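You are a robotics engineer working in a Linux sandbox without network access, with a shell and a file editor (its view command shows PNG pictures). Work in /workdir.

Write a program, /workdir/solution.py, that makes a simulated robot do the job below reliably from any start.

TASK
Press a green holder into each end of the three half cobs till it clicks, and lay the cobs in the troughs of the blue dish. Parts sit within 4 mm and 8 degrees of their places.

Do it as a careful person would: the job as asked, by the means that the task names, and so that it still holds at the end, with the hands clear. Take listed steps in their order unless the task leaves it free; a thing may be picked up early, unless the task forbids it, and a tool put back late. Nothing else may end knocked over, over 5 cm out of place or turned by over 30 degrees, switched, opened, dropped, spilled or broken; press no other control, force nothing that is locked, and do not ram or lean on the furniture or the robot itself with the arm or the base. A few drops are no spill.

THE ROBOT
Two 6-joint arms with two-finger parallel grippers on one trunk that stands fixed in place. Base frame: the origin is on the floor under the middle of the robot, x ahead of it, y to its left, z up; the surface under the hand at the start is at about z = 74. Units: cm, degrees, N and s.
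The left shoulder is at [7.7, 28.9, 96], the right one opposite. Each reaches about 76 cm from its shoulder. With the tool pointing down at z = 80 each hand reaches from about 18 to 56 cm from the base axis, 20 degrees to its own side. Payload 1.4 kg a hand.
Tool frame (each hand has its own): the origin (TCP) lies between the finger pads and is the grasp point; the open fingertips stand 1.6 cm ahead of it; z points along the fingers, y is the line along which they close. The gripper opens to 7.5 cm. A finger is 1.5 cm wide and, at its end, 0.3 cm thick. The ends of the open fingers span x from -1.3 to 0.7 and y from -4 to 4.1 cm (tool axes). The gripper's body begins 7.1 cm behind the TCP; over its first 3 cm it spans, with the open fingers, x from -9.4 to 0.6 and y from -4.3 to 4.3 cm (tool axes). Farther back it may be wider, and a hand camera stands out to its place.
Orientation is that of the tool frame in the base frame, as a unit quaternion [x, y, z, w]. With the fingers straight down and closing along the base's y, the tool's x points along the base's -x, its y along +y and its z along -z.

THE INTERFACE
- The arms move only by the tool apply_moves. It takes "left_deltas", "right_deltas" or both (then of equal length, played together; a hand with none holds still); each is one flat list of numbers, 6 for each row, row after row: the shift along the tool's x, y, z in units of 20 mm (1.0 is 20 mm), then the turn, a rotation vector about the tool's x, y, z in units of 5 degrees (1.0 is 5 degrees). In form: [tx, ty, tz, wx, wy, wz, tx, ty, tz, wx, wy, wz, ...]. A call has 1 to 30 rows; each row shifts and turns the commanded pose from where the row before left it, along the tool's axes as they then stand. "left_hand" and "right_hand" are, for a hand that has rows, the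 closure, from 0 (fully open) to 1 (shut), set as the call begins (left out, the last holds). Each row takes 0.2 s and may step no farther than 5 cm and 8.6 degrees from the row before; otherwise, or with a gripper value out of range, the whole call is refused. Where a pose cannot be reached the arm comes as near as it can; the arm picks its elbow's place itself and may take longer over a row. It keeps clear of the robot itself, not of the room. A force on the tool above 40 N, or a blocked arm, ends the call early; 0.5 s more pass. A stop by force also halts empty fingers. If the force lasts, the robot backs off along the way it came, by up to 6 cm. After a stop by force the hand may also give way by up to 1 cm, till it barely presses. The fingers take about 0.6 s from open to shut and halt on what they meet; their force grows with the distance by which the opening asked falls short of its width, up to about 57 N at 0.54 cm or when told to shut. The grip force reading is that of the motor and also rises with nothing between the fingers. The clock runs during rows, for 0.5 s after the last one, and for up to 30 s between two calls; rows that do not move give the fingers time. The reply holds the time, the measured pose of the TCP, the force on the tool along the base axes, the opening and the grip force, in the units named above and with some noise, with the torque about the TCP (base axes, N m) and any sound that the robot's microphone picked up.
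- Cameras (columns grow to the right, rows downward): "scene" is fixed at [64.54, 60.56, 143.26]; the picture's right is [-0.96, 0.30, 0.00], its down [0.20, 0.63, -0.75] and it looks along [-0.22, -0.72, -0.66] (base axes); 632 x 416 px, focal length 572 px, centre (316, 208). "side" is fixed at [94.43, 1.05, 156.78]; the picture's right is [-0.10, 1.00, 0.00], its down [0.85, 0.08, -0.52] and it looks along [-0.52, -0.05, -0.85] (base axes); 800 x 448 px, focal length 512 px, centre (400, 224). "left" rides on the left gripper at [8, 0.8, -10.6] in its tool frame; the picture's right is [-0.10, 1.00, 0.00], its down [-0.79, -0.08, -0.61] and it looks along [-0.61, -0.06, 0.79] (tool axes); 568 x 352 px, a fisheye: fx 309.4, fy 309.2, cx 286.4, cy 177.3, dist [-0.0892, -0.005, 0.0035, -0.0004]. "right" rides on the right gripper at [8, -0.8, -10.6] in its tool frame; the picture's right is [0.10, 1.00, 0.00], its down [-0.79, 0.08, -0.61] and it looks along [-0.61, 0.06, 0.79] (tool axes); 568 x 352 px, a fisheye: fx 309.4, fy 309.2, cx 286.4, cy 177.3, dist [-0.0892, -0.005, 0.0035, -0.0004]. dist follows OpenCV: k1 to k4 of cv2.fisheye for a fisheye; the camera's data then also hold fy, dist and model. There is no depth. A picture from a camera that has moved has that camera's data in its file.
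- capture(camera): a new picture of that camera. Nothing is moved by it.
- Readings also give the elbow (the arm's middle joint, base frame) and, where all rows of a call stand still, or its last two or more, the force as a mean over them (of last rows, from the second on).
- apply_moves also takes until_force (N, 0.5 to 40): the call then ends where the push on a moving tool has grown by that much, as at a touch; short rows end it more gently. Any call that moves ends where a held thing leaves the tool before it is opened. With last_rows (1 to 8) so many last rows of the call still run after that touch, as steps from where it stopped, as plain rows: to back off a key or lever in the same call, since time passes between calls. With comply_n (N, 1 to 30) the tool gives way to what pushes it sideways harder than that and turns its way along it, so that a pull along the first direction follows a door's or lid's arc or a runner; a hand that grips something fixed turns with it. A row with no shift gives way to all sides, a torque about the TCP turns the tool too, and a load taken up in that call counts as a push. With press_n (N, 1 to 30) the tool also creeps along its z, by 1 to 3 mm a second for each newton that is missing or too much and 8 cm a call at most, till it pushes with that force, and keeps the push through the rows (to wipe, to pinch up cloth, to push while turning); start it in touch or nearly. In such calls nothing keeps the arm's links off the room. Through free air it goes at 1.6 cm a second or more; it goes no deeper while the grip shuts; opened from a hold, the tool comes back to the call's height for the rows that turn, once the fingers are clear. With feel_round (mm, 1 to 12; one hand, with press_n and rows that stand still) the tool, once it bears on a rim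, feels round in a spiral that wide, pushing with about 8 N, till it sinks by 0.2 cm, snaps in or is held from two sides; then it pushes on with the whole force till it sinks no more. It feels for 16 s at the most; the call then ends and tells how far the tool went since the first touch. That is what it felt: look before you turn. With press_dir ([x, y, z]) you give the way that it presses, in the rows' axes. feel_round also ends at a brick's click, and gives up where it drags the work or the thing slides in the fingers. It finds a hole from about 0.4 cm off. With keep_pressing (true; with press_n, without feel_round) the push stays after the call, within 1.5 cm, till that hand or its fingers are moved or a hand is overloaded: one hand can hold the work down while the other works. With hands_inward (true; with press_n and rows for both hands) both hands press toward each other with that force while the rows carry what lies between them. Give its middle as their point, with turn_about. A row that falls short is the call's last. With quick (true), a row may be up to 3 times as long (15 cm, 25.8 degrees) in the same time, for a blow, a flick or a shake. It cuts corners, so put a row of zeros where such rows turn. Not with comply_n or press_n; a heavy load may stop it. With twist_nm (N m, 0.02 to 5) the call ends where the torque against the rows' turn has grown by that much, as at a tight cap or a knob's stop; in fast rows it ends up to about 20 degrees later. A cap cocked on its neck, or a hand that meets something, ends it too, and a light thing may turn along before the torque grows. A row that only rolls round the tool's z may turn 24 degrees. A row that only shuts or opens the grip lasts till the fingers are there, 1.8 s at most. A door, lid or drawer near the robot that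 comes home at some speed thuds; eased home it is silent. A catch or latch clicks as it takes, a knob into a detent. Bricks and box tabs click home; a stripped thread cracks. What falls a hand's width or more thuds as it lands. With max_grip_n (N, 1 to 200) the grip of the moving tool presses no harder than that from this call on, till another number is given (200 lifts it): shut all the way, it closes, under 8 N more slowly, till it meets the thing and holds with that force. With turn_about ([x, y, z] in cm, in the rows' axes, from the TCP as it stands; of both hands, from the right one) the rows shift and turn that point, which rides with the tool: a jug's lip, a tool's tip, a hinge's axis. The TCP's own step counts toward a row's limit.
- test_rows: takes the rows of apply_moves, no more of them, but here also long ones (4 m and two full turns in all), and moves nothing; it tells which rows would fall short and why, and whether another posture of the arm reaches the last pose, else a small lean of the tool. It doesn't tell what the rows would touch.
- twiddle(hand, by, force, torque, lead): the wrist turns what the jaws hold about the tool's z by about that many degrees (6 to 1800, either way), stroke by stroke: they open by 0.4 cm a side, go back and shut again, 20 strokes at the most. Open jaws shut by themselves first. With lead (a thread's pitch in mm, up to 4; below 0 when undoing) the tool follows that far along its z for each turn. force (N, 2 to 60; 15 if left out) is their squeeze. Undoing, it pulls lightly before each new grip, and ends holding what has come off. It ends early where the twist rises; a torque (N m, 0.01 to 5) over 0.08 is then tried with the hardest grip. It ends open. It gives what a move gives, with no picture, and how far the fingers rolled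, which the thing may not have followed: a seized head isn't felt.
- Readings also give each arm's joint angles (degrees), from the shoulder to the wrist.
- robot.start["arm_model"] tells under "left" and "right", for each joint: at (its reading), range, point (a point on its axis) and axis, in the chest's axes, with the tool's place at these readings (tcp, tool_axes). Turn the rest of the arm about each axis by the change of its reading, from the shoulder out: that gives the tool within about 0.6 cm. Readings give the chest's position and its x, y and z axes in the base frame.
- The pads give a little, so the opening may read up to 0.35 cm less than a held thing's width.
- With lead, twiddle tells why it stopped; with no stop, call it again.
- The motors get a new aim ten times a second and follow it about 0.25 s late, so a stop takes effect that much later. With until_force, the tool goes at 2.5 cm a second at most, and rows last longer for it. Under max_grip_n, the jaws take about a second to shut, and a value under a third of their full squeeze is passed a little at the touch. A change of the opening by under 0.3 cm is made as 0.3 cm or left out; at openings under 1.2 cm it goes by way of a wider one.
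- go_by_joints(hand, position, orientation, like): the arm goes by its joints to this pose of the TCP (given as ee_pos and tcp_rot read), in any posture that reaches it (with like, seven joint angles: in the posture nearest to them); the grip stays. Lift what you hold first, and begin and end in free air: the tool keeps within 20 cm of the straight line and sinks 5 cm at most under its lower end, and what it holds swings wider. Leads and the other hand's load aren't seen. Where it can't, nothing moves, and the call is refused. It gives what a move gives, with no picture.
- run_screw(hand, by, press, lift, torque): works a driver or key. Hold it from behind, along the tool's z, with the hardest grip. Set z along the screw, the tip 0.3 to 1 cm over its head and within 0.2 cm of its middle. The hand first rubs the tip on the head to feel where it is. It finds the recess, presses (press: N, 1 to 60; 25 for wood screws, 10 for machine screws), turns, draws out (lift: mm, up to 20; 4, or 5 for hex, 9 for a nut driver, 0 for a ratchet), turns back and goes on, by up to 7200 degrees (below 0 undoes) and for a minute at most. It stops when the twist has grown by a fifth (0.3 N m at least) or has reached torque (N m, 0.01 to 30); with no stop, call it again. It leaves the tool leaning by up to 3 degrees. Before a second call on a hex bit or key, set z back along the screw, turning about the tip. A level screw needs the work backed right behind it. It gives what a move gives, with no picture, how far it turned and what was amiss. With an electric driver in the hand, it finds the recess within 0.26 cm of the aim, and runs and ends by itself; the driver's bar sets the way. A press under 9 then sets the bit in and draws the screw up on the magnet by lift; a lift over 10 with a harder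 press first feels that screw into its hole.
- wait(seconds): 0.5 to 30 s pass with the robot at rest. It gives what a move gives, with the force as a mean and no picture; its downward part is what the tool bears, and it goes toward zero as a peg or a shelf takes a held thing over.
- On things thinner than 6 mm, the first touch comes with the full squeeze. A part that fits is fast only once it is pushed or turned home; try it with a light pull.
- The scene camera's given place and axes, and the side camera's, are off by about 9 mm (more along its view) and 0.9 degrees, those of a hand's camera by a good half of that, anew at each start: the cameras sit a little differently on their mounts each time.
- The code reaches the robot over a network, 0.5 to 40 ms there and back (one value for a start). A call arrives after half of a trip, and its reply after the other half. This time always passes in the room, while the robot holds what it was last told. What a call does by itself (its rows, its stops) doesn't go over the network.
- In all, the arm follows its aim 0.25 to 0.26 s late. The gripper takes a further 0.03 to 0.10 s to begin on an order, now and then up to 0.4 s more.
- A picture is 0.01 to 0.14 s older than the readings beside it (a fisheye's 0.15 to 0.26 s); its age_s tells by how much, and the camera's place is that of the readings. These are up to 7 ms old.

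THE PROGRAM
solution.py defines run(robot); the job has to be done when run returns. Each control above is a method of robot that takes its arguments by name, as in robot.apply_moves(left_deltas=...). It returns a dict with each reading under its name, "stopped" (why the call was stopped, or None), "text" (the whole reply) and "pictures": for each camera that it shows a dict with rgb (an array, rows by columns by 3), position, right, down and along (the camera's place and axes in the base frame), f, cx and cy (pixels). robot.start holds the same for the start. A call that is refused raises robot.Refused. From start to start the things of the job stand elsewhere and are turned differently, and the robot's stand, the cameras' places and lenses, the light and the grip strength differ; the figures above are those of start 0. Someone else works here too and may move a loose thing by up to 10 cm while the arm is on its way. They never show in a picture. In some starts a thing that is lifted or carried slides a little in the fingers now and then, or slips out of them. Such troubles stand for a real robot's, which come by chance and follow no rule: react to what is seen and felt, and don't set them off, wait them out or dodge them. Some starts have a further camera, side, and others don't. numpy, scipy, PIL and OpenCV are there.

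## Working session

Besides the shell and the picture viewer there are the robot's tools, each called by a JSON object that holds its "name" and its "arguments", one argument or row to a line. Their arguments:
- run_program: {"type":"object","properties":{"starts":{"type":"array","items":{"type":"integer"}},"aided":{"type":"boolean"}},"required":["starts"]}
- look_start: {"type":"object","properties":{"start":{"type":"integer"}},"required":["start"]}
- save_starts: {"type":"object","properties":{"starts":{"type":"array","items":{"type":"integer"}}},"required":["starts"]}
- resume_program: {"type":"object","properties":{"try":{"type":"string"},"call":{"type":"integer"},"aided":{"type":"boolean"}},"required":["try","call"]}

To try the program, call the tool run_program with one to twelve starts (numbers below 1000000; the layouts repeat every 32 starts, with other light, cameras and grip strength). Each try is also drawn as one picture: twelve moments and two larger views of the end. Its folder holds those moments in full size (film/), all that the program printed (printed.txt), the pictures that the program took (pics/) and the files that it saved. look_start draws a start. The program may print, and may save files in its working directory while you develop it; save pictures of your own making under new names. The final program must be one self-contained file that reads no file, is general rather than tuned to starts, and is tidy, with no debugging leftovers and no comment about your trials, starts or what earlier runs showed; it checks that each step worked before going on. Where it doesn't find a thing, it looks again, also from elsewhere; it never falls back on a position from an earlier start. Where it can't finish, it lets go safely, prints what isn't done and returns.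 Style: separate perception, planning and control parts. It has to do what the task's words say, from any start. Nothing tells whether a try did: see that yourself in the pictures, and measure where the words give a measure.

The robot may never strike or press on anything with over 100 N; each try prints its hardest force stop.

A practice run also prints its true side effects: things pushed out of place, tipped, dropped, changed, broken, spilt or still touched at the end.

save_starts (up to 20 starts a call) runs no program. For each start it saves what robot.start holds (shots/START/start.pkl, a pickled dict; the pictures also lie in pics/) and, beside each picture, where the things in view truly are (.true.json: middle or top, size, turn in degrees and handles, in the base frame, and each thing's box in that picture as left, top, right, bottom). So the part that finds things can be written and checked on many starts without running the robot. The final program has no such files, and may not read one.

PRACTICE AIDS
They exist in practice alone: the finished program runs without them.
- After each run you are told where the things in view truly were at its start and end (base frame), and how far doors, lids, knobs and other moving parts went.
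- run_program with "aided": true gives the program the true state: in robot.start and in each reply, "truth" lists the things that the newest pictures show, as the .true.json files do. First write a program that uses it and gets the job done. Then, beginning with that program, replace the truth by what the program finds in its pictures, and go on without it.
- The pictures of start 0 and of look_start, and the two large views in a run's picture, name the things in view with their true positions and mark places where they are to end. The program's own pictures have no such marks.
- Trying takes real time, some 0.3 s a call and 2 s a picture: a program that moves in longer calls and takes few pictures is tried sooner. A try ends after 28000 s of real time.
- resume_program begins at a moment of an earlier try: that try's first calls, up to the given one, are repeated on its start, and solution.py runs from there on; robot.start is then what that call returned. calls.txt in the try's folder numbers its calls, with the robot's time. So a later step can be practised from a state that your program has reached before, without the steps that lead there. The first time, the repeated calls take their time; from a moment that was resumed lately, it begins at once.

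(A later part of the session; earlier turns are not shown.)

```bash
cd /workdir && wc -l parts/*.py tools/*.py src/*.py && cat parts/p1_model.py
```

```text
   346 parts/p1_model.py
   539 parts/p2_see.py
   365 parts/p3_plan.py
    53 tools/ana1.py
    52 tools/ana2.py
    32 tools/ana3.py
    16 tools/ana4.py
    26 tools/ana5.py
    22 tools/fing.py
    34 tools/lib.py
    19 tools/mock0.py
    18 tools/montage.py
    32 tools/ov.py
    17 tools/reach.py
     8 tools/rect.py
    13 tools/t.py
    19 tools/t_survey.py
    40 tools/truth.py
    77 src/base.py
    30 src/exp.py
     5 src/kin0.py
    19 src/meet.py
    53 src/see0.py
    27 src/vk.py
     5 src/watchdog.py
  1867 total
"""Press a holder into each end of three half cobs and lay the cobs in the troughs of the dish.

One hand holds a cob while the other presses the holders in.  Every picture refines the places
of the things together with the true geometry of the arms, so that both hands work in one frame.
The parts are: models, perception, planning and control.  Units: cm, radians, N.
"""
import itertools
from dataclasses import dataclass

import cv2
import numpy as np
from scipy.sparse.csgraph import dijkstra
from scipy.spatial import ConvexHull
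from scipy.spatial.transform import Rotation

DEG = np.pi / 180
X, Y, Z = 0, 1, 2


class Trouble(Exception):
    """A step did not work out; the job looks again and goes on from what it finds."""


# ======================================================================================
# Models: geometry, the things of the job and the robot
# ======================================================================================

def rot(axis, angle):
    """Pose(s) that turn about a coordinate axis."""
    angle = np.asarray(angle, float)
    out = np.broadcast_to(np.eye(4), angle.shape + (4, 4)).copy()
    i, j = (axis + 1) % 3, (axis + 2) % 3
    out[..., i, i] = out[..., j, j] = np.cos(angle)
    out[..., j, i] = np.sin(angle)
    out[..., i, j] = -np.sin(angle)
    return out


def shift(x=0.0, y=0.0, z=0.0):
    """Pose(s) that only translate."""
    offset = np.stack(np.broadcast_arrays(x, y, z), -1)
    out = np.broadcast_to(np.eye(4), offset.shape[:-1] + (4, 4)).copy()
    out[..., :3, 3] = offset
    return out


def inverse(pose):
    out = pose.copy()
    out[..., :3, :3] = np.swapaxes(pose[..., :3, :3], -1, -2)
    out[..., :3, 3:] = -out[..., :3, :3] @ pose[..., :3, 3:]
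    return out


def transform(pose, points):
    """Points (n, 3), or balls (n, 4) with their radius last, carried by pose(s)."""
    moved = points[..., :3] @ np.swapaxes(pose[..., :3, :3], -1, -2) + pose[..., None, :3, 3]
    rest = np.broadcast_to(points[..., 3:], moved.shape[:-1] + (points.shape[-1] - 3,))
    return np.concatenate([moved, rest], -1)


def from_step(step):
    """The pose given by a translation and a rotation vector."""
    out = shift(*step[:3])
    out[:3, :3] = Rotation.from_rotvec(step[3:]).as_matrix()
    return out


def to_step(pose):
    return np.r_[pose[:3, 3], Rotation.from_matrix(pose[:3, :3]).as_rotvec()]


def adjoint(pose):
    """Maps a small step in a pose's own axes to a twist in the base frame."""
    turn = pose[:3, :3]
    return np.block([[turn, np.cross(pose[:3, 3], turn.T).T], [np.zeros((3, 3)), turn]])


def unit(vector):
    return vector / (np.linalg.norm(vector, axis=-1, keepdims=True) + 1e-12)


def heading(pose):
    return np.arctan2(pose[..., 1, 0], pose[..., 0, 0])


def grid(*axes):
    """All combinations of the given values, one to a row."""
    return np.array(list(itertools.product(*axes)), float)


FACES = unit(np.array([d for d in grid(*[(-1, 0, 1)] * 3) if d.any()] + [(0, 1, .2), (0, -1, .2)]))
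FAR = 4.0


class Solid:
    """A convex body round some balls (x, y, z, radius), bounded by planes of fixed directions."""

    def __init__(self, balls):
        self.balls = np.array(balls, float)
        centres, radii = self.balls[:, :3], self.balls[:, 3:]
        self.bounds = (centres @ FACES.T + radii).max(0)
        self.low, self.high = (centres - radii).min(0), (centres + radii).max(0)


def box(xs, ys, zs):
    return Solid(grid(xs, ys, zs, [0]))


def clearance(balls, bodies):
    """Least gap (up to FAR) of each set of balls (..., n, 4) from some (solid, pose) pairs."""
    flat = balls.reshape(-1, 4)
    gaps = np.full(len(flat), FAR)
    for solid, pose in bodies:
        local = (flat[:, :3] - pose[:3, 3]) @ pose[:3, :3]
        out = np.maximum(local - solid.high, solid.low - local)
        near = np.flatnonzero(np.maximum(np.maximum(out[:, 0], out[:, 1]), out[:, 2]) - flat[:, 3] < gaps)
        exact = (local[near] @ FACES.T - solid.bounds).max(1) - flat[near, 3]
        gaps[near] = np.minimum(gaps[near], exact)
    return gaps.reshape(balls.shape[:-1]).min(-1)


def hidden(eye, points, bodies, margin):
    """Which points lie behind one of the bodies, grown by a margin, as seen from the eye."""
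    covered = np.zeros(len(points), bool)
    rays = points - eye
    aims = unit(rays)
    for solid, pose in bodies:
        centre = pose[:3, :3] @ (solid.low + solid.high) / 2 + pose[:3, 3] - eye
        size = np.linalg.norm(solid.high - solid.low) / 2 + 2 * margin
        near = np.flatnonzero(centre @ centre - np.maximum(aims @ centre, 0) ** 2 < size ** 2)
        normals = FACES @ pose[:3, :3].T
        room = solid.bounds + margin - normals @ (eye - pose[:3, 3])
        if near.size and room.min() < 0:
            rate = rays[near] @ normals.T + 1e-12
            enter = np.where(rate < 0, room / rate, 0).max(1)
            leave = np.where(rate > 0, room / rate, 1).min(1)
            covered[near] |= enter < np.minimum(leave, 1)
    return covered


def lathe(profile, sides, squareness=2):
    """Points on a round or rounded-square bar along x, from (x, radius) pairs."""
    angle = np.arange(sides) * 2 * np.pi / sides
    section = np.c_[np.cos(angle), np.sin(angle)]
    section /= np.linalg.norm(section, squareness, axis=1, keepdims=True)
    return np.concatenate([np.c_[np.full(sides, x), radius * section] for x, radius in profile])


def slab(profile, half_size, corner):
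    """Points on a plate with round corners, from (z, inset) pairs."""
    angle = np.radians(grid((0, 90, 180, 270), np.linspace(1, 89, 5)).sum(1))
    way = np.c_[np.cos(angle), np.sin(angle)]
    return np.concatenate([np.c_[np.sign(way) * (np.array(half_size) - corner) + way * (corner - inset),
                                 np.full(len(way), z)] for z, inset in profile])


@dataclass(eq=False)
class Kind:
    """A sort of thing.  Its frame lies in the middle of its coloured body, x along its axis."""
    name: str
    count: int
    half_size: tuple
    outline: np.ndarray
    solids: list


TABLE = 74.0
PIN_TIP = 4.0
COLLAR = 1.75
COB = Kind('cob', 3, (5.5, 2.25, 2.25),
           lathe([(-5.43, 2.14), (-5.2, 2.21), (5.2, 2.21), (5.43, 2.14)], 32),
           [Solid([(x, 0, 0, 2.25) for x in (-3.2, -1.1, 1.1, 3.2)]
                  + [(*point, .5) for point in lathe([(-5, 1.75), (5, 1.75)], 8)])])
HOLDER = Kind('holder', 6, (1.75, .9, .9),
              np.r_[lathe([(-1.65, .62), (-1.4, .79), (1.1, .79)], 24, 4), lathe([(1.73, .85)], 24)],
              [Solid(grid((-1.3, 0, 1.25), (-.4, .4), (-.4, .4), [.5])),
               Solid([(x, 0, 0, .2) for x in (2.2, 3, PIN_TIP - .2)])])
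DISH = Kind('dish', 1, (7.2, 10.8, 1.05),
            slab([(-.7, .38), (0, .12), (.7, .07), (1.05, .39)], (7.2, 10.77), 1.42),
            [box((-7.2, 7.2), (-10.8, 10.8), (-1.05, 1.05))])
SEATED = COB.half_size[X] + COLLAR
TROUGH_PITCH = 6.9
TROUGHS = [shift(0, k * TROUGH_PITCH, 1.85) for k in (-1, 0, 1)]


def socket(end):
    """Pose, in a cob's frame, of a holder that is seated in the end -1 or +1."""
    return rot(Z, np.pi * (end > 0)) @ shift(-SEATED)


FULL_OPENING = 7.5
TIP = np.array([.13, 0, 1.55])
FINGER_ROWS = [(1.4, -.2, .47, .15, 2), (.6, -.9, .4, .22, 3), (-.4, -1.8, .3, .32, 3), (-1.8, -3, .17, .45, 4),
               (-3.5, -4.4, 0, .62, 4), (-5.1, -5.8, -.3, .9, 4), (-6.7, -8.2, -.6, 1.2, 4)]


def finger(side, rows):
    """A stretch of a shut finger, from rows of balls (z, first x, last x, radius, count)."""
    return Solid([(x, side * r, z, r) for z, first, last, r, n in rows for x in np.linspace(first, last, n)])


FINGERS = [(side, finger(side, rows)) for side in (-1, 1) for rows in (FINGER_ROWS[:5], FINGER_ROWS[4:])]
TORSO = [(box(*sides), np.eye(4)) for sides in (((-6, 18), (-44, 44), (81, 86)), ((-8, 8), (-10, 10), (0, 160)),
                                                ((0, 12), (25, 35), (86, 99)), ((0, 12), (-35, -25), (86, 99)))]

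UPPER_ARM, FOREARM, WRIST_LINK, TOOL = 26.4, np.array([-6, 0, 24.5]), 7.4, np.array([4.4, 0, 16.63])
ELBOW_STRAIGHT = np.arctan2(-FOREARM[X], FOREARM[Z])
JOINT_AXES = (Z, Y, Y, Y, X, Z)
JOINT_OFFSETS = [shift(), shift(2), shift(z=UPPER_ARM), shift(*FOREARM), shift(z=WRIST_LINK), shift()]
JOINT_LOW = np.array([-140 * DEG, -88 * DEG, ELBOW_STRAIGHT + 8 * DEG, -88 * DEG, -88 * DEG, -118 * DEG])
JOINT_HIGH = np.radians([140, 118, 170, 88, 88, 118])
STIFFNESS = np.array([80, 80, 80, 10, 10, 10]) * 100.0      # servos, N cm per radian
FLEX_SHARE = .12                                            # what the links add to a servo's give, unread
WEIGHTS = [(1, (0, 0, 13.2), 9.8), (2, (-3, 0, 12.2), 11.8), (4, (0, 0, 0), 3.9), (6, (-3.5, 0, -10), 7.8)]
SAG = np.radians([0, .05, -.04, .6, .95, .5]) / 100         # unread bend per N cm of the arm's own weight


def link_frames(root, joints):
    """The frames that follow each joint, and last the tool's."""
    frames = [root]
    for k, (offset, axis) in enumerate(zip(JOINT_OFFSETS, JOINT_AXES)):
        frames.append(frames[-1] @ offset @ rot(axis, joints[..., k]))
    return frames[1:] + [frames[-1] @ shift(*TOOL)]


def joint_twists(frames):
    """Base-frame twist (..., 6, joint) that turning each joint gives to what lies beyond it."""
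    axes = np.stack([frame[..., :3, axis] for frame, axis in zip(frames, JOINT_AXES)], -1)
    points = np.stack([frame[..., :3, 3] for frame in frames[:6]], -1)
    return np.concatenate([np.cross(points, axes, axis=-2), axes], -2)


def joint_torques(frames, point, force):
    """Torques about the joints of a force at a point of the hand."""
    wrench = np.concatenate(np.broadcast_arrays(force, np.cross(point, force)), -1)
    return (wrench[..., None] * joint_twists(frames)).sum(-2)


def solve_joints(root, tool):
    """Joint angles for tool pose(s).  Out of reach, the elbow comes out beyond its range."""
    local = inverse(root) @ tool
    wrist = local[..., :3, 3] - local[..., :3, :3] @ TOOL
    azimuth = np.arctan2(wrist[..., Y], wrist[..., X])
    turn = rot(Z, -azimuth) @ local
    pitch = np.arctan2(turn[..., 0, 2], turn[..., 2, 2]) % (2 * np.pi)
    out = np.hypot(wrist[..., X], wrist[..., Y]) - JOINT_OFFSETS[1][X, 3] - WRIST_LINK * np.sin(pitch)
    up = wrist[..., Z] - WRIST_LINK * np.cos(pitch)
    forearm = np.linalg.norm(FOREARM)
    cosine = (out ** 2 + up ** 2 - UPPER_ARM ** 2 - forearm ** 2) / (2 * UPPER_ARM * forearm)
    bend = np.where(cosine <= 1, np.arccos(np.clip(cosine, -1, 1)), -np.sqrt(np.abs(cosine - 1)))
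    shoulder = np.arctan2(out, up) - np.arctan2(forearm * np.sin(bend), UPPER_ARM + forearm * np.cos(bend))
    elbow = bend + ELBOW_STRAIGHT
    return np.stack([azimuth, shoulder, elbow, pitch - shoulder - elbow, -np.arcsin(np.clip(turn[..., 1, 2], -1, 1)),
                     np.arctan2(turn[..., 1, 0], turn[..., 1, 1])], -1)


class Unknown:
    """Six numbers that the pictures refine: a pose, or one angle for each joint."""

    def __init__(self, value, slot):
        self.value = value
        self.slot = slice(6 * slot, 6 * slot + 6)

    def changed(self, step):
        return self.value + step if self.value.ndim == 1 else self.value @ from_step(step)


class Arm:
    """What is known of one arm.  'Joints' are true angles, 'readings' those that its motors report."""

    def __init__(self, name, root, zero, play):
        self.name = name
        self.side = 1 if name == 'left' else -1
        self.nominal_root = shift(6, 30 * self.side, 96)
        self.root, self.zero, self.play = root, zero, play
        self.readings = np.zeros(6)
        self.opening = FULL_OPENING
        self.load = None
        self.links = [
            (1, Solid([(0, 0, z, 4.5) for z in np.linspace(14, UPPER_ARM, 3)])),
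            (2, Solid([(-6, 0, z, 4.3) for z in np.linspace(0, FOREARM[Z], 5)])),
            (3, Solid([(0, 0, 0, 4.2), (-6.2, 0, WRIST_LINK, 4)])),
            (6, Solid([(-4.4, 0, z, 3.5) for z in (-11.5, -14, -17)] + [(-8, 0, -11.5, 1.8)])),
            (6, Solid(grid((-7.9, -4.4, -.9), (-2.8, 0, 2.8), [-8.6], [1.7]))),
            (6, Solid([(x, .085 * x * self.side, -11.2, .9) for x in (1, 2.7, 4.4, 6.1)])),
            (6, Solid([(8.7, .85 * self.side, -11.5, 1.9)]))]

    def error(self, angles):
        """True less read joint angles in a posture."""
        frames = link_frames(self.nominal_root, angles)
        torque = sum(joint_torques(frames, transform(frames[k], np.array([at]))[0], np.array([0, 0, -weight]))
                     * (np.arange(6) <= k) for k, at, weight in WEIGHTS)
        return self.zero.value + self.play.value + SAG * torque

    def joints(self):
        return self.readings + self.error(self.readings)

    def frames(self, joints=None):
        return link_frames(self.root.value, self.joints() if joints is None else joints)

    def tool(self, joints=None):
        return self.frames(joints)[-1]

    def solve(self, tool):
        return solve_joints(self.root.value, tool)

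    def slack(self, joints):
        """How far the tightest joint is from the end of its range."""
        angles = joints - self.zero.value
        return np.minimum(angles - JOINT_LOW, JOINT_HIGH - angles).min(-1)

    def bodies(self, joints=None, opening=None):
        """The arm and its fingers as (solid, pose) pairs."""
        frames = self.frames(joints)
        half = np.asarray(self.opening if opening is None else opening) / 2
        return ([(solid, frames[k]) for k, solid in self.links]
                + [(solid, frames[-1] @ shift(y=side * half)) for side, solid in FINGERS])


class Thing:
    """A dish, cob or holder; its pose is in the base frame, or in the tool frame of the arm that holds it."""

    def __init__(self, kind, pose):
        self.kind, self.pose = kind, pose
        self.arm = None
        self.holders = {}       # of a cob: end -> pose of the holder that sits in it
        self.pin_votes = 0.0    # of a holder: evidence that the pin lies along +x
        self.misses = 0         # pictures in a row that did not show it in its place
        self.match = 0.0        # share of its outline that the last picture confirmed

    def place(self):
        return self.pose.value if self.arm is None else self.arm.tool() @ self.pose.value

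    def parts(self):
        return [(self.kind, np.eye(4))] + [(HOLDER, local) for local in self.holders.values()]

    def bodies(self, place=None):
        place = self.place() if place is None else place
        return [(solid, place @ local) for kind, local in self.parts() for solid in kind.solids]


def balls_of(bodies):
    """The balls (..., n, 4) of (solid, pose) pairs whose poses may be stacked alike."""
    return np.concatenate([transform(pose, solid.balls) for solid, pose in bodies], -2)
```

```bash
cd /workdir && cat parts/p2_see.py
```

```text
# ======================================================================================
# Perception: pictures, and one estimate of the things, the cameras and the arms
# ======================================================================================

FINGERTIP = Kind('fingertip', 0, (), np.r_[grid((-.33, .62), (0, .26), [1.55]), grid((-3.6, .62), (0, .8), [-1.8])], [])
COLOUR_LIMITS = {HOLDER: .1, COB: .3, DISH: .15, FINGERTIP: .8}
LEAFLET_LEAN = 35 * DEG


def spread(lengths, degrees):
    return np.r_[np.broadcast_to(lengths, 3), np.radians(np.broadcast_to(degrees, 3))]


ROOT_SPREAD = spread((1, .4, .4), (.5, 1, .3))
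ZERO_SPREAD = np.radians([.6, .8, .8, 3, 2.5, 2.5])
PLAY_SPREAD = np.radians([.1, .08, .1, .2, .15, .15])
MOUNT_SPREAD = spread((.2, .2, .7), .35)
STAND_SPREAD = spread((.5, .5, 1.2), .7)
LYING_SPREAD = spread((.6, .6, .01), (.05, .05, 7))
PROPPED_SPREAD = spread((.6, .6, .5), (.05, 4, 7))
GRIPPED_SPREAD = spread((.2, .02, .12), (.05, 1.5, .4))
SLIDING_SPREAD = spread((.4, .01, .25), (.01, 5, .1))


def camera_pose(data):
    pose = shift(*data['position'])
    pose[:3, :3] = Rotation.from_matrix(np.array([data['right'], data['down'], data['along']]).T).as_matrix()
    return pose


def sample(image, pixels):
    """Interpolated values of a one-channel image at pixels (..., 2)."""
    flat = pixels.reshape(-1, 2).astype(np.float32)
    rows = np.resize(flat, (len(flat) // 1000 + 1, 1000, 2)) if len(flat) > 1000 else flat[None]
    values = cv2.remap(image, rows, None, cv2.INTER_LINEAR, borderMode=cv2.BORDER_REPLICATE) if len(flat) else flat
    return values.ravel()[:len(flat)].reshape(pixels.shape[:-1])


class Picture:
    """A camera's picture, its lens, and for each kind of thing an image of how much of its colour is there."""

    def __init__(self, camera, data):
        self.camera = camera
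        self.pose = camera_pose(data)
        self.focal = np.array([data['f'], data.get('fy', data['f'])])
        self.centre = np.array([data['cx'], data['cy']])
        self.fisheye = data['dist'] if data.get('model') == 'fisheye' else None
        self.size = np.array(data['rgb'].shape[1::-1])
        self.postures = {}      # arm -> (readings, opening) when it was taken
        self.robot = {}         # arm -> its bodies then
        red, green, blue = cv2.split(self.balanced(np.asarray(data['rgb'], np.float32)))
        self.light = green + 15
        self.colour = {HOLDER: green - np.maximum(red, blue), COB: np.minimum(red, 1.2 * green) - blue,
                       DISH: blue - red, FINGERTIP: np.float32(np.percentile(green, 80)) - green}

    @staticmethod
    def balanced(rgb):
        """The picture with its bright, nearly grey parts made grey."""
        some = rgb[::4, ::4].reshape(-1, 3) + 1
        cast = np.log(some / some[:, 1:2])
        grey = (some[:, 1] > .45 * np.percentile(some[:, 1], 95)) & (abs(cast - (.1, 0, -.15)) < .3).all(1)
        return rgb / np.exp(np.median(cast[grey], 0)).astype(np.float32) if grey.sum() > 200 else rgb

    def project(self, points):
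        """Pixels of points in the camera's frame."""
        if self.fisheye is None:
            return points[..., :2] / np.maximum(points[..., 2:], 1e-3) * self.focal + self.centre
        radius = np.hypot(points[..., X], points[..., Y]) + 1e-9
        angle = np.arctan2(radius, points[..., Z])
        bent = np.where(angle < 1.3, angle * np.polyval([*self.fisheye[::-1], 1], angle ** 2), 9)
        return points[..., :2] * (bent / radius)[..., None] * self.focal + self.centre

    def pixels(self, points):
        return self.project(transform(inverse(self.pose), points))

    def within(self, pixels):
        inside = ((pixels > 4) & (pixels < self.size - 5)).all(-1)
        return inside if self.fisheye is None else inside & (np.linalg.norm(pixels - self.centre, axis=-1) < 285)

    def shows(self, kind, pixels):
        return sample(self.colour[kind], pixels) > COLOUR_LIMITS[kind] * sample(self.light, pixels)

    def contour(self, kind, place):
        """Points round the silhouette of a thing: in its own frame, as pixels, and their outward normals."""
        seen = inverse(self.pose) @ place
        points = transform(seen, kind.outline)
        towards = unit(points.mean(0))
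        depth = points @ towards
        if depth.min() < .3 or towards[Z] < .25:
            return None
        across = unit(np.cross((0, 1, 0), towards))
        flat = np.c_[points @ across, points @ np.cross(towards, across)] / depth[:, None]
        corners = cv2.convexHull(flat.astype(np.float32), returnPoints=False)[:, 0]
        corners = kind.outline[np.r_[corners, corners[0]]]
        sides = np.linalg.norm(np.diff(self.project(transform(seen, corners)), axis=0), axis=1)
        run = np.r_[0, np.cumsum(np.minimum(sides, 400) + 1e-9)]
        count = int(np.clip(run[-1] / 4, 14, 90))
        at = (np.arange(count) + .5) / count * run[-1]
        side = np.searchsorted(run, at) - 1
        along = corners[side + 1] - corners[side]
        local = corners[side] + along * ((at - run[side]) / np.diff(run)[side])[:, None]
        pixels = self.project(transform(seen, local))
        way = unit(self.project(transform(seen, local + 1e-3 * unit(along))) - pixels)
        return local, pixels, np.c_[way[:, 1], -way[:, 0]], run[-1]

    def edges(self, kind, pixels, normals, reach):
        """How far along each normal the kind's colour ends, and whether it does so within reach."""
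        steps = np.arange(-reach - 3, reach + 3.01, .5)
        lines = pixels[:, None] + steps[:, None] * normals[:, None]
        beside = np.c_[normals[:, 1], -normals[:, 0]][:, None]
        colour = sum(sample(self.colour[kind], lines + k * beside) for k in (-1, 0, 1)) / 3
        limit = COLOUR_LIMITS[kind] * sample(self.light, lines)
        inner = (colour[:, :-12] + colour[:, 1:-11] + colour[:, 2:-10]) / 3
        outer = (colour[:, 12:] + colour[:, 11:-1] + colour[:, 10:-2]) / 3
        ends = (inner > limit[:, 1:-11]) & (outer < np.minimum(.45 * inner, limit[:, 11:-1]))
        strength = ends * (colour[:, 4:-8] - colour[:, 8:-4]) * np.exp(-.5 * (steps[6:-6] / reach) ** 2)
        best = strength.argmax(1)
        profile = np.take_along_axis(colour, best[:, None] + np.arange(13), 1)
        fall = np.maximum(-np.diff(profile), 0) ** 2
        offsets = steps[6:-6][best] + fall @ ((np.arange(12) - 5.5) / 2) / (fall.sum(1) + 1e-6)
        return offsets, (strength.max(1) > 0) & self.within(pixels + offsets[:, None] * normals)

    def thin_line(self, points):
        """Contrast, against both of its sides, of a pin that would lie along these points."""
        pixels = self.pixels(points)
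        way = unit(pixels[-1] - pixels[0])
        across = np.array([way[1], -way[0]])
        half = max(2.2, .35 * self.focal[0] / np.linalg.norm(points[0] - self.pose[:3, 3]))
        offsets = np.array([-half, 0, half])[:, None] + np.linspace(-.5, .5, 5) * half
        left, middle, right = sample(self.light, pixels + offsets[..., None, None] * across)
        ridge = (abs(2 * middle - left - right) - abs(left - right)) / (left + right)
        return np.clip(ridge, 0, .3).mean(1).max()


def on_outline(kind, local):
    """Leaves out where a convex outline is untrue: over the dish's notches, and where a fingertip was cut off."""
    if kind is DISH:
        from_trough = abs((local[:, Y] + TROUGH_PITCH / 2) % TROUGH_PITCH - TROUGH_PITCH / 2)
        return (local[:, Z] < 0) | (abs(local[:, X]) < 6) | (from_trough > 2.7)
    return local[:, Z] > -1.2 if kind is FINGERTIP else np.ones(len(local), bool)


class Filter:
    """A Kalman filter over some Unknowns."""

    def __init__(self):
        self.unknowns = []
        self.covariance = np.zeros((0, 0))

    def add(self, value, deviation):
        self.unknowns.append(Unknown(value, len(self.unknowns)))
        self.covariance = np.pad(self.covariance, (0, 6))
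        self.loosen(self.unknowns[-1], deviation)
        return self.unknowns[-1]

    def loosen(self, unknown, deviation, keep=1.0):
        """Adds uncertainty to an unknown, keeping the given share of what was there."""
        self.covariance[unknown.slot] *= keep
        self.covariance[:, unknown.slot] *= keep
        self.covariance[unknown.slot, unknown.slot] += np.diag(deviation ** 2)

    def chain(self, place, slopes, unknown):
        """Appends an unknown pose to a place; slopes give the place's twist for a change of the state."""
        place = place @ unknown.value
        slopes = np.zeros((6, len(self.covariance))) if slopes is None else slopes.copy()
        slopes[:, unknown.slot] += adjoint(place)
        return place, slopes

    def update(self, measure, rounds):
        """Iterated update; measure(round) returns information and pull at the present values."""
        before = [Unknown(unknown.value, k) for k, unknown in enumerate(self.unknowns)]
        step = np.zeros(len(self.covariance))
        for k in range(rounds):
            information, pull = measure(k)
            after = np.linalg.solve(np.eye(len(step)) + self.covariance @ information, self.covariance)
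            step = after @ (pull + information @ step)
            for unknown, old in zip(self.unknowns, before):
                unknown.value = old.changed(step[unknown.slot])
        self.covariance = (after + after.T) / 2

    def save(self):
        return [unknown.value for unknown in self.unknowns], self.covariance.copy()

    def restore(self, saved):
        self.covariance = saved[1].copy()
        for unknown, value in zip(self.unknowns, saved[0]):
            unknown.value = value


class Scene:
    """All that is known of the arms, the cameras, the things and the room."""

    def __init__(self, start):
        self.filter = Filter()
        add = self.filter.add
        self.arms = [Arm(name, add(shift(6, 30 * side, 96), ROOT_SPREAD), add(np.zeros(6), ZERO_SPREAD),
                         add(np.zeros(6), PLAY_SPREAD)) for name, side in (('left', 1), ('right', -1))]
        self.read(start)
        self.seen_at = {arm: arm.readings for arm in self.arms}
        self.nominal_mounts = {arm.name: inverse(read_pose(start, arm)) @ camera_pose(start['pictures'][arm.name])
                               for arm in self.arms}
        self.cameras = {name: add(mount, MOUNT_SPREAD) for name, mount in self.nominal_mounts.items()}
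        self.fixed = [name for name in start['pictures'] if name not in self.cameras]
        self.cameras.update({name: add(camera_pose(start['pictures'][name]), STAND_SPREAD) for name in self.fixed})
        self.missing = [Thing(kind, add(np.eye(4), LYING_SPREAD))
                        for kind in (DISH, COB, HOLDER) for _ in range(kind.count)]
        self.dish = self.missing[0]
        self.things = []
        self.prior = self.filter.covariance.copy()
        self.footprints = np.zeros((0, 2))
        self.patch = self.fence = None
        self.fixtures = []

    def read(self, reply):
        for arm in self.arms:
            arm.readings = solve_joints(arm.nominal_root, read_pose(reply, arm))
            arm.opening = max(float(reply[arm.name + '_opening']), 0.0)

    def picture(self, camera, data):
        picture = Picture(camera, data)
        for arm in self.arms:
            readings = arm.readings
            if arm.name == camera:
                readings = solve_joints(arm.nominal_root, picture.pose @ inverse(self.nominal_mounts[camera]))
            picture.postures[arm] = readings, arm.opening
        self.place_robot(picture)
        return picture

    # ---- the state of the job

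    def other(self, arm):
        return self.arms[arm is self.arms[0]]

    def loose(self, kind):
        return [thing for thing in self.things if thing.kind is kind and thing.arm is None]

    def troughs(self):
        return [self.dish.place() @ trough for trough in TROUGHS]

    def misfit(self, cob):
        """Distance and angle by which a cob lies off the nearest trough."""
        local = min((inverse(trough) @ cob.place() for trough in self.troughs()),
                    key=lambda pose: np.linalg.norm(pose[:3, 3]))
        return np.linalg.norm(local[:3, 3]), np.arccos(min(abs(local[X, X]), 1))

    def is_done(self, cob):
        distance, angle = self.misfit(cob)
        return cob.arm is None and len(cob.holders) == 2 and distance < .3 and angle < 5 * DEG

    def free_troughs(self, cob):
        others = [body for thing in self.things if thing.arm is None and thing not in (cob, self.dish)
                  for body in thing.bodies()]
        return [trough for trough in self.troughs() if clearance(transform(trough, COB.solids[0].balls), others) > 0]

    def put(self, thing, place):
        """Notes that a thing lies at about this place: on the table, or else on the dish."""
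        thing.arm, thing.misses = None, 0
        local = inverse(self.dish.place()) @ place
        on_dish = thing is not self.dish and (abs(local[:2, 3]) < DISH.half_size[:2]).all()
        height = TABLE + thing.kind.half_size[Z] + on_dish * (TROUGHS[0][Z, 3] + DISH.half_size[Z] - COB.half_size[Z])
        roll = inverse(upright(place)) @ place if thing.kind is COB else np.eye(4)
        thing.holders = {end: roll @ seat for end, seat in thing.holders.items()}
        thing.pose.value = shift(*place[:2, 3], height) @ rot(Z, heading(place))
        self.filter.loosen(thing.pose, PROPPED_SPREAD if on_dish else LYING_SPREAD, 0)

    def attach(self, thing, arm):
        """Notes that the arm has shut its fingers on a thing, which centres it between them."""
        held = inverse(arm.tool()) @ thing.place()
        axis, across = unit(held[:3, X] * (1, 0, 1)), np.array([0, np.sign(held[Y, Y]), 0])
        pose = shift(held[X, 3], 0, held[Z, 3])
        pose[:3, :3] = np.c_[axis, across, np.cross(axis, across)]
        thing.pose.value, thing.arm, arm.load = pose, arm, thing
        self.filter.loosen(thing.pose, GRIPPED_SPREAD, 0)

    def detach(self, arm):
        thing, arm.load = arm.load, None
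        self.put(thing, thing.place())
        return thing

    def lose(self, thing):
        if thing.arm:
            self.detach(thing.arm)
        self.things.remove(thing)
        self.missing.append(thing)

    # ---- refining it by a picture

    def place_robot(self, picture):
        """Puts camera and arms where they were for a picture; returns (place, slopes) of the camera and the tools."""
        tools = {}
        for arm, (readings, opening) in picture.postures.items():
            joints = readings + arm.error(readings)
            frames = arm.frames(joints)
            slopes = np.zeros((6, len(self.filter.covariance)))
            slopes[:, arm.root.slot] = adjoint(arm.root.value)
            slopes[:, arm.zero.slot] = slopes[:, arm.play.slot] = joint_twists(frames)
            tools[arm.name] = frames[-1], slopes
            picture.robot[arm] = arm.bodies(joints, opening)
        camera = self.filter.chain(*tools.get(picture.camera, (np.eye(4), None)), self.cameras[picture.camera])
        picture.pose = camera[0]
        return camera, tools

    def marks(self, picture, tools):
        """What a picture may show: (thing, kind, place, slopes, bodies that may hide it)."""
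        placed = {thing: self.filter.chain(*(tools[thing.arm.name] if thing.arm else (np.eye(4), None)), thing.pose)
                  for thing in self.things}
        parts = [(thing, kind, placed[thing][0] @ local) for thing in self.things for kind, local in thing.parts()]
        for part in parts:
            thing, kind, place = part
            own = thing.arm if thing.arm and thing.arm.name == picture.camera else None
            screen = [body for arm, bodies in picture.robot.items() if arm is not own for body in bodies]
            screen += [(solid, other[2]) for other in parts if other is not part and other[1] is not DISH
                       for solid in other[1].solids[:1]]
            yield thing, kind, place, placed[thing][1], screen
        for arm, (_, opening) in picture.postures.items():
            if arm.name == picture.camera and not arm.load and opening > 2.5:
                for side in (-1, 1):
                    place = tools[arm.name][0] @ shift(y=side * opening / 2) @ np.diag([1., side, 1, 1])
                    yield None, FINGERTIP, place, tools[arm.name][1], []

    def trace(self, picture, kind, place, slopes, screen, shrink):
        """Finds a thing's edges near its expected outline.

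        Returns the slopes and offsets of the edges found, how many could be seen, and the reach of the search.
        """
        contour = picture.contour(kind, place)
        if contour is None:
            return None
        local, pixels, normals, length = contour
        points = transform(place, local)
        visible = picture.within(pixels) & on_outline(kind, local)
        if visible.sum() >= 4:
            visible[visible] = ~hidden(picture.pose[:3, 3], points[visible], screen, .12 if shrink < .3 else .3)
        if visible.sum() < 4:
            return None
        points, pixels, normals = points[visible], pixels[visible], normals[visible]
        gradient = ((picture.pixels(points[:, None] + 1e-3 * np.eye(3)) - pixels[:, None]) * normals[:, None]).sum(-1)
        rows = np.c_[gradient, np.cross(points, gradient)] * 1e3 @ slopes
        doubt = np.sqrt(((rows @ self.filter.covariance) * rows).sum(1).max())
        reach = max(3, round(shrink * min(3 * doubt, .1 * length, 40)))
        offsets, found = picture.edges(kind, pixels, normals, reach)
        return rows[found], offsets[found], len(points), reach

    def observe(self, picture):
        """Refines everything by a picture, and notes which things it confirms."""
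        for arm, (readings, _) in picture.postures.items():
            keep = np.exp(-np.linalg.norm(readings - self.seen_at[arm]) / .5)
            arm.play.value = arm.play.value * keep
            self.filter.loosen(arm.play, PLAY_SPREAD * np.sqrt(1.01 - keep ** 2), keep)
            self.seen_at[arm] = readings
        shrinking = (1, 1, .5, .25, .1, 0)
        tally, doubted = {}, set()

        def measure(k):
            (_, camera_slopes), tools = self.place_robot(picture)
            information, pull = np.zeros_like(self.filter.covariance), np.zeros(len(self.filter.covariance))
            tally.clear()
            for thing, kind, place, slopes, screen in self.marks(picture, tools):
                traced = self.trace(picture, kind, place, slopes - camera_slopes, screen, shrinking[k])
                if traced is None:
                    continue
                rows, offsets, visible, reach = traced
                tally[thing] = tally.get(thing, 0) + np.array([(abs(offsets) < 1.5).sum(), visible])
                if thing not in doubted and len(offsets) >= 4:
                    scale = reach / 4
                    weights = 1 / ((scale ** 2 + offsets ** 2) * .3 * max(1, len(offsets) / 12))
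                    # Blur and light make a whole outline look a little larger or smaller than it is.
                    weights = np.diag(weights) - np.outer(weights, weights) / (weights.sum() + 1 / .3 ** 2)
                    information += rows.T @ weights @ rows
                    pull += rows.T @ weights @ offsets
            return information, pull

        saved = self.filter.save()
        for _ in range(2):
            self.filter.restore(saved)
            self.filter.update(measure, len(shrinking))
            wrong = {thing for thing, (matched, visible) in tally.items() if matched < .4 * visible and thing}
            if wrong <= doubted:
                break
            doubted |= wrong
        self.place_robot(picture)
        for thing in self.things:
            matched, visible = tally.get(thing, (0, 0))
            thing.match = matched / visible if visible >= 8 else np.nan
            if thing.match > .55:
                thing.misses = 0
                if thing.kind is HOLDER and thing.arm is None:
                    self.find_pin(picture, thing)
            elif thing.match < .3:
                thing.misses += 1

    def find_pin(self, picture, holder):
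        """Weighs on which end of a holder the picture shows the pin, and turns the holder round if need be."""
        screen = [body for bodies in picture.robot.values() for body in bodies] + [(HOLDER.solids[0], holder.place())]
        screen += [body for thing in self.things if thing is not holder and thing.kind is not DISH
                   for body in thing.bodies()]
        contrast = {}
        for end in (-1, 1):
            points = transform(holder.place(), grid(end * np.linspace(2.2, 3.6, 9), [0], [0]))
            pixels = picture.pixels(points)
            if (picture.within(pixels).all() and np.linalg.norm(pixels[-1] - pixels[0]) > 5
                    and not hidden(picture.pose[:3, 3], points, screen, .15).any()):
                contrast[end] = picture.thin_line(points)
        holder.pin_votes += sum(end * (value - .04) for end, value in contrast.items())
        if holder.pin_votes < 0:
            holder.pin_votes *= -1
            holder.pose.value = holder.pose.value @ rot(Z, np.pi)
            self.filter.loosen(holder.pose, spread((.15, .15, .01), (.05, .05, 3)), 0)

    # ---- finding things

    def colour_share(self, kind, pictures, points):
        """For each point, the share of the pictures that could show it which have the kind's colour there."""
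        coloured, views = np.zeros(len(points)), np.zeros(len(points))
        known = [body for thing in self.things if thing.kind is not DISH and thing.arm is None
                 for body in thing.bodies()]
        for picture in pictures:
            pixels = picture.pixels(points)
            seen = np.flatnonzero(picture.within(pixels))
            screen = known + [body for bodies in picture.robot.values() for body in bodies]
            seen = seen[~hidden(picture.pose[:3, 3], points[seen], screen, .3)]
            views[seen] += 1
            coloured[seen] += picture.shows(kind, pixels[seen])
        return coloured / (views + .2)

    def search(self, kind, pictures):
        """Poses on the table, best first, at which the pictures agree on something of the kind's colour and size."""
        cell = .5 if kind is DISH else .3
        middle, half = ((45, 0), 80) if kind is DISH else (self.dish.place()[:2, 3], 45)
        xs, ys = (np.arange(centre - half, centre + half, cell) for centre in middle)
        points = np.stack(np.broadcast_arrays(xs[:, None], ys, TABLE + kind.half_size[Z]), -1)
        share = self.colour_share(kind, pictures, points.reshape(-1, 3)).reshape(points.shape[:2]).astype(np.float32)
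        size, rim = np.array(kind.half_size[:2]), .3 * kind.half_size[Y] + .5
        steps = np.arange(1, (np.linalg.norm(size) + rim) / cell + 2) * cell
        steps = np.r_[-steps[::-1], 0, steps]
        turns = np.arange(0, 180, 6) * DEG
        scores = []
        for turn in turns:
            local = np.stack(np.meshgrid(steps, steps, indexing='ij'), -1) @ rot(Z, turn)[:2, :2]
            beyond = (abs(local) - size).max(-1)
            inside, around = beyond < -.2, (beyond > .3) & (beyond < rim + .3)
            scores.append(cv2.filter2D(share, -1, inside / inside.sum() - around / around.sum()))
        score, turn = np.max(scores, 0), turns[np.argmax(scores, 0)]
        poses = []
        for _ in range(kind.count + 3):
            best = np.unravel_index(score.argmax(), score.shape)
            if score[best] < .35:
                break
            poses.append(shift(*points[best]) @ rot(Z, turn[best]))
            local = transform(inverse(poses[-1]), points)[..., :2]
            score[(abs(local) < size + .8 * size.min()).all(-1)] = 0
        return poses

    def find(self, kind, pictures):
        """Looks for the missing things of a kind in pictures, and takes up those that it finds."""
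        wanted = [thing for thing in self.missing if thing.kind is kind]
        for place in self.search(kind, pictures)[:len(wanted)] if wanted else ():
            thing = min(wanted, key=lambda thing: np.linalg.norm(thing.place()[:3, 3] - place[:3, 3]))
            if kind is COB and len(thing.holders) == 1:
                handle = transform(*thing.holders.values(), grid((-1, 0, 1), [0], [0]))
                place = max((place, place @ rot(Z, np.pi)),
                            key=lambda pose: self.colour_share(HOLDER, pictures, transform(pose, handle)).sum())
            self.put(thing, place)
            thing.pin_votes = 0.0
            wanted.remove(thing)
            self.missing.remove(thing)
            self.things.append(thing)

    def confirm(self, pictures):
        """Refines everything by the pictures and drops the lying things that they do not bear out."""
        matches = []
        for picture in pictures:
            self.observe(picture)
            matches.append([thing.match for thing in self.things])
        for thing, values in zip(list(self.things), np.transpose(matches)):
            if thing.arm is None and (values > .55).sum() < (values < .3).sum():
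                self.lose(thing)

    def start_over(self):
        """Keeps the present values as a first guess but forgets how sure they were."""
        self.filter.covariance = self.prior.copy()

    # ---- the room

    @staticmethod
    def outside(points, region):
        """How far points lie outside a convex region of the floor plan; negative inside."""
        return (points[..., :2] @ region[:, :2].T + region[:, 2]).max(-1)

    def patch_points(self, step):
        low, high = self.footprints.min(0), self.footprints.max(0)
        points = grid(np.arange(low[X], high[X], step), np.arange(low[Y], high[Y], step))
        return points[self.outside(points, self.patch) < -2]

    def map_patch(self):
        """The table surely spans the places where things have lain; the arms stay near that patch and the robot."""
        lying = balls_of([body for thing in self.things if thing.arm is None for body in thing.bodies()])
        rim = lathe([(0, 1)], 8)[:, 1:]
        points = np.r_[self.footprints, (lying[:, None, :2] + rim * lying[:, None, 3:]).reshape(-1, 2)]
        hull = ConvexHull(points)
        self.footprints, self.patch = points[hull.vertices], hull.equations
        around = (self.footprints[:, None] + 13 * rim).reshape(-1, 2)
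        self.fence = ConvexHull(np.r_[around, grid((-25, 40), (-52, 52))]).equations

    def find_leaflet(self, pictures):
        """Walls off the leaflet that leans back behind the dish, at the plane on which the pictures agree best."""
        dish = self.dish.place()
        away = 0 if dish[:2, Y] @ dish[:2, 3] > 0 else np.pi
        base = shift(*dish[:2, 3], TABLE) @ rot(Z, heading(dish) + away)
        options = grid(np.arange(11.5, 21, .5), np.arange(-14, 15, 2) * DEG)
        feet = base @ shift(y=options[:, 0]) @ rot(Z, options[:, 1])
        sheet = transform(feet @ rot(X, -LEAFLET_LEAN), grid(np.arange(-17, 17, .8), [0], np.arange(2, 22, .8)))
        middle = sheet[len(sheet) // 2]
        total, squares, views = np.zeros((3,) + sheet.shape[:2])
        for picture in pictures:
            screen = [body for bodies in picture.robot.values() for body in bodies]
            seen = picture.within(picture.pixels(middle)) & ~hidden(picture.pose[:3, 3], middle, screen, 1)
            ink = cv2.GaussianBlur(np.log(picture.light), None, 1.5)
            ink = sample(ink - cv2.GaussianBlur(ink, None, 12), picture.pixels(sheet[:, seen])).clip(-.3, .3)
            total[:, seen] += ink
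            squares[:, seen] += ink ** 2
            views[:, seen] += 1
        agreement = (total ** 2 - squares).sum(1) / ((squares * (views - 1)).sum(1) + 1e-6)
        foot = feet[agreement.argmax()] if agreement.max() > .25 else base @ shift(y=options[0, 0])
        lying = transform(inverse(foot), balls_of([body for thing in self.things for body in thing.bodies()]))
        self.fixtures = []
        for span in ((-80, -18), (-18, 18), (18, 80)):
            before = lying[(lying[:, X] > span[0] - 2) & (lying[:, X] < span[1] + 2)]
            back = (before[:, Y] + before[:, 3]).max(initial=-1.5) + 1
            self.fixtures.append((box(span, (0, 60), (-40, 36)), foot @ shift(y=back) @ rot(X, -LEAFLET_LEAN)))


def read_pose(reply, arm):
    """The tool's pose as the robot reports it."""
    pose = shift(*reply[arm.name + '_ee_pos'])
    pose[:3, :3] = Rotation.from_quat(reply[arm.name + '_tcp_rot']).as_matrix()
    return pose
```

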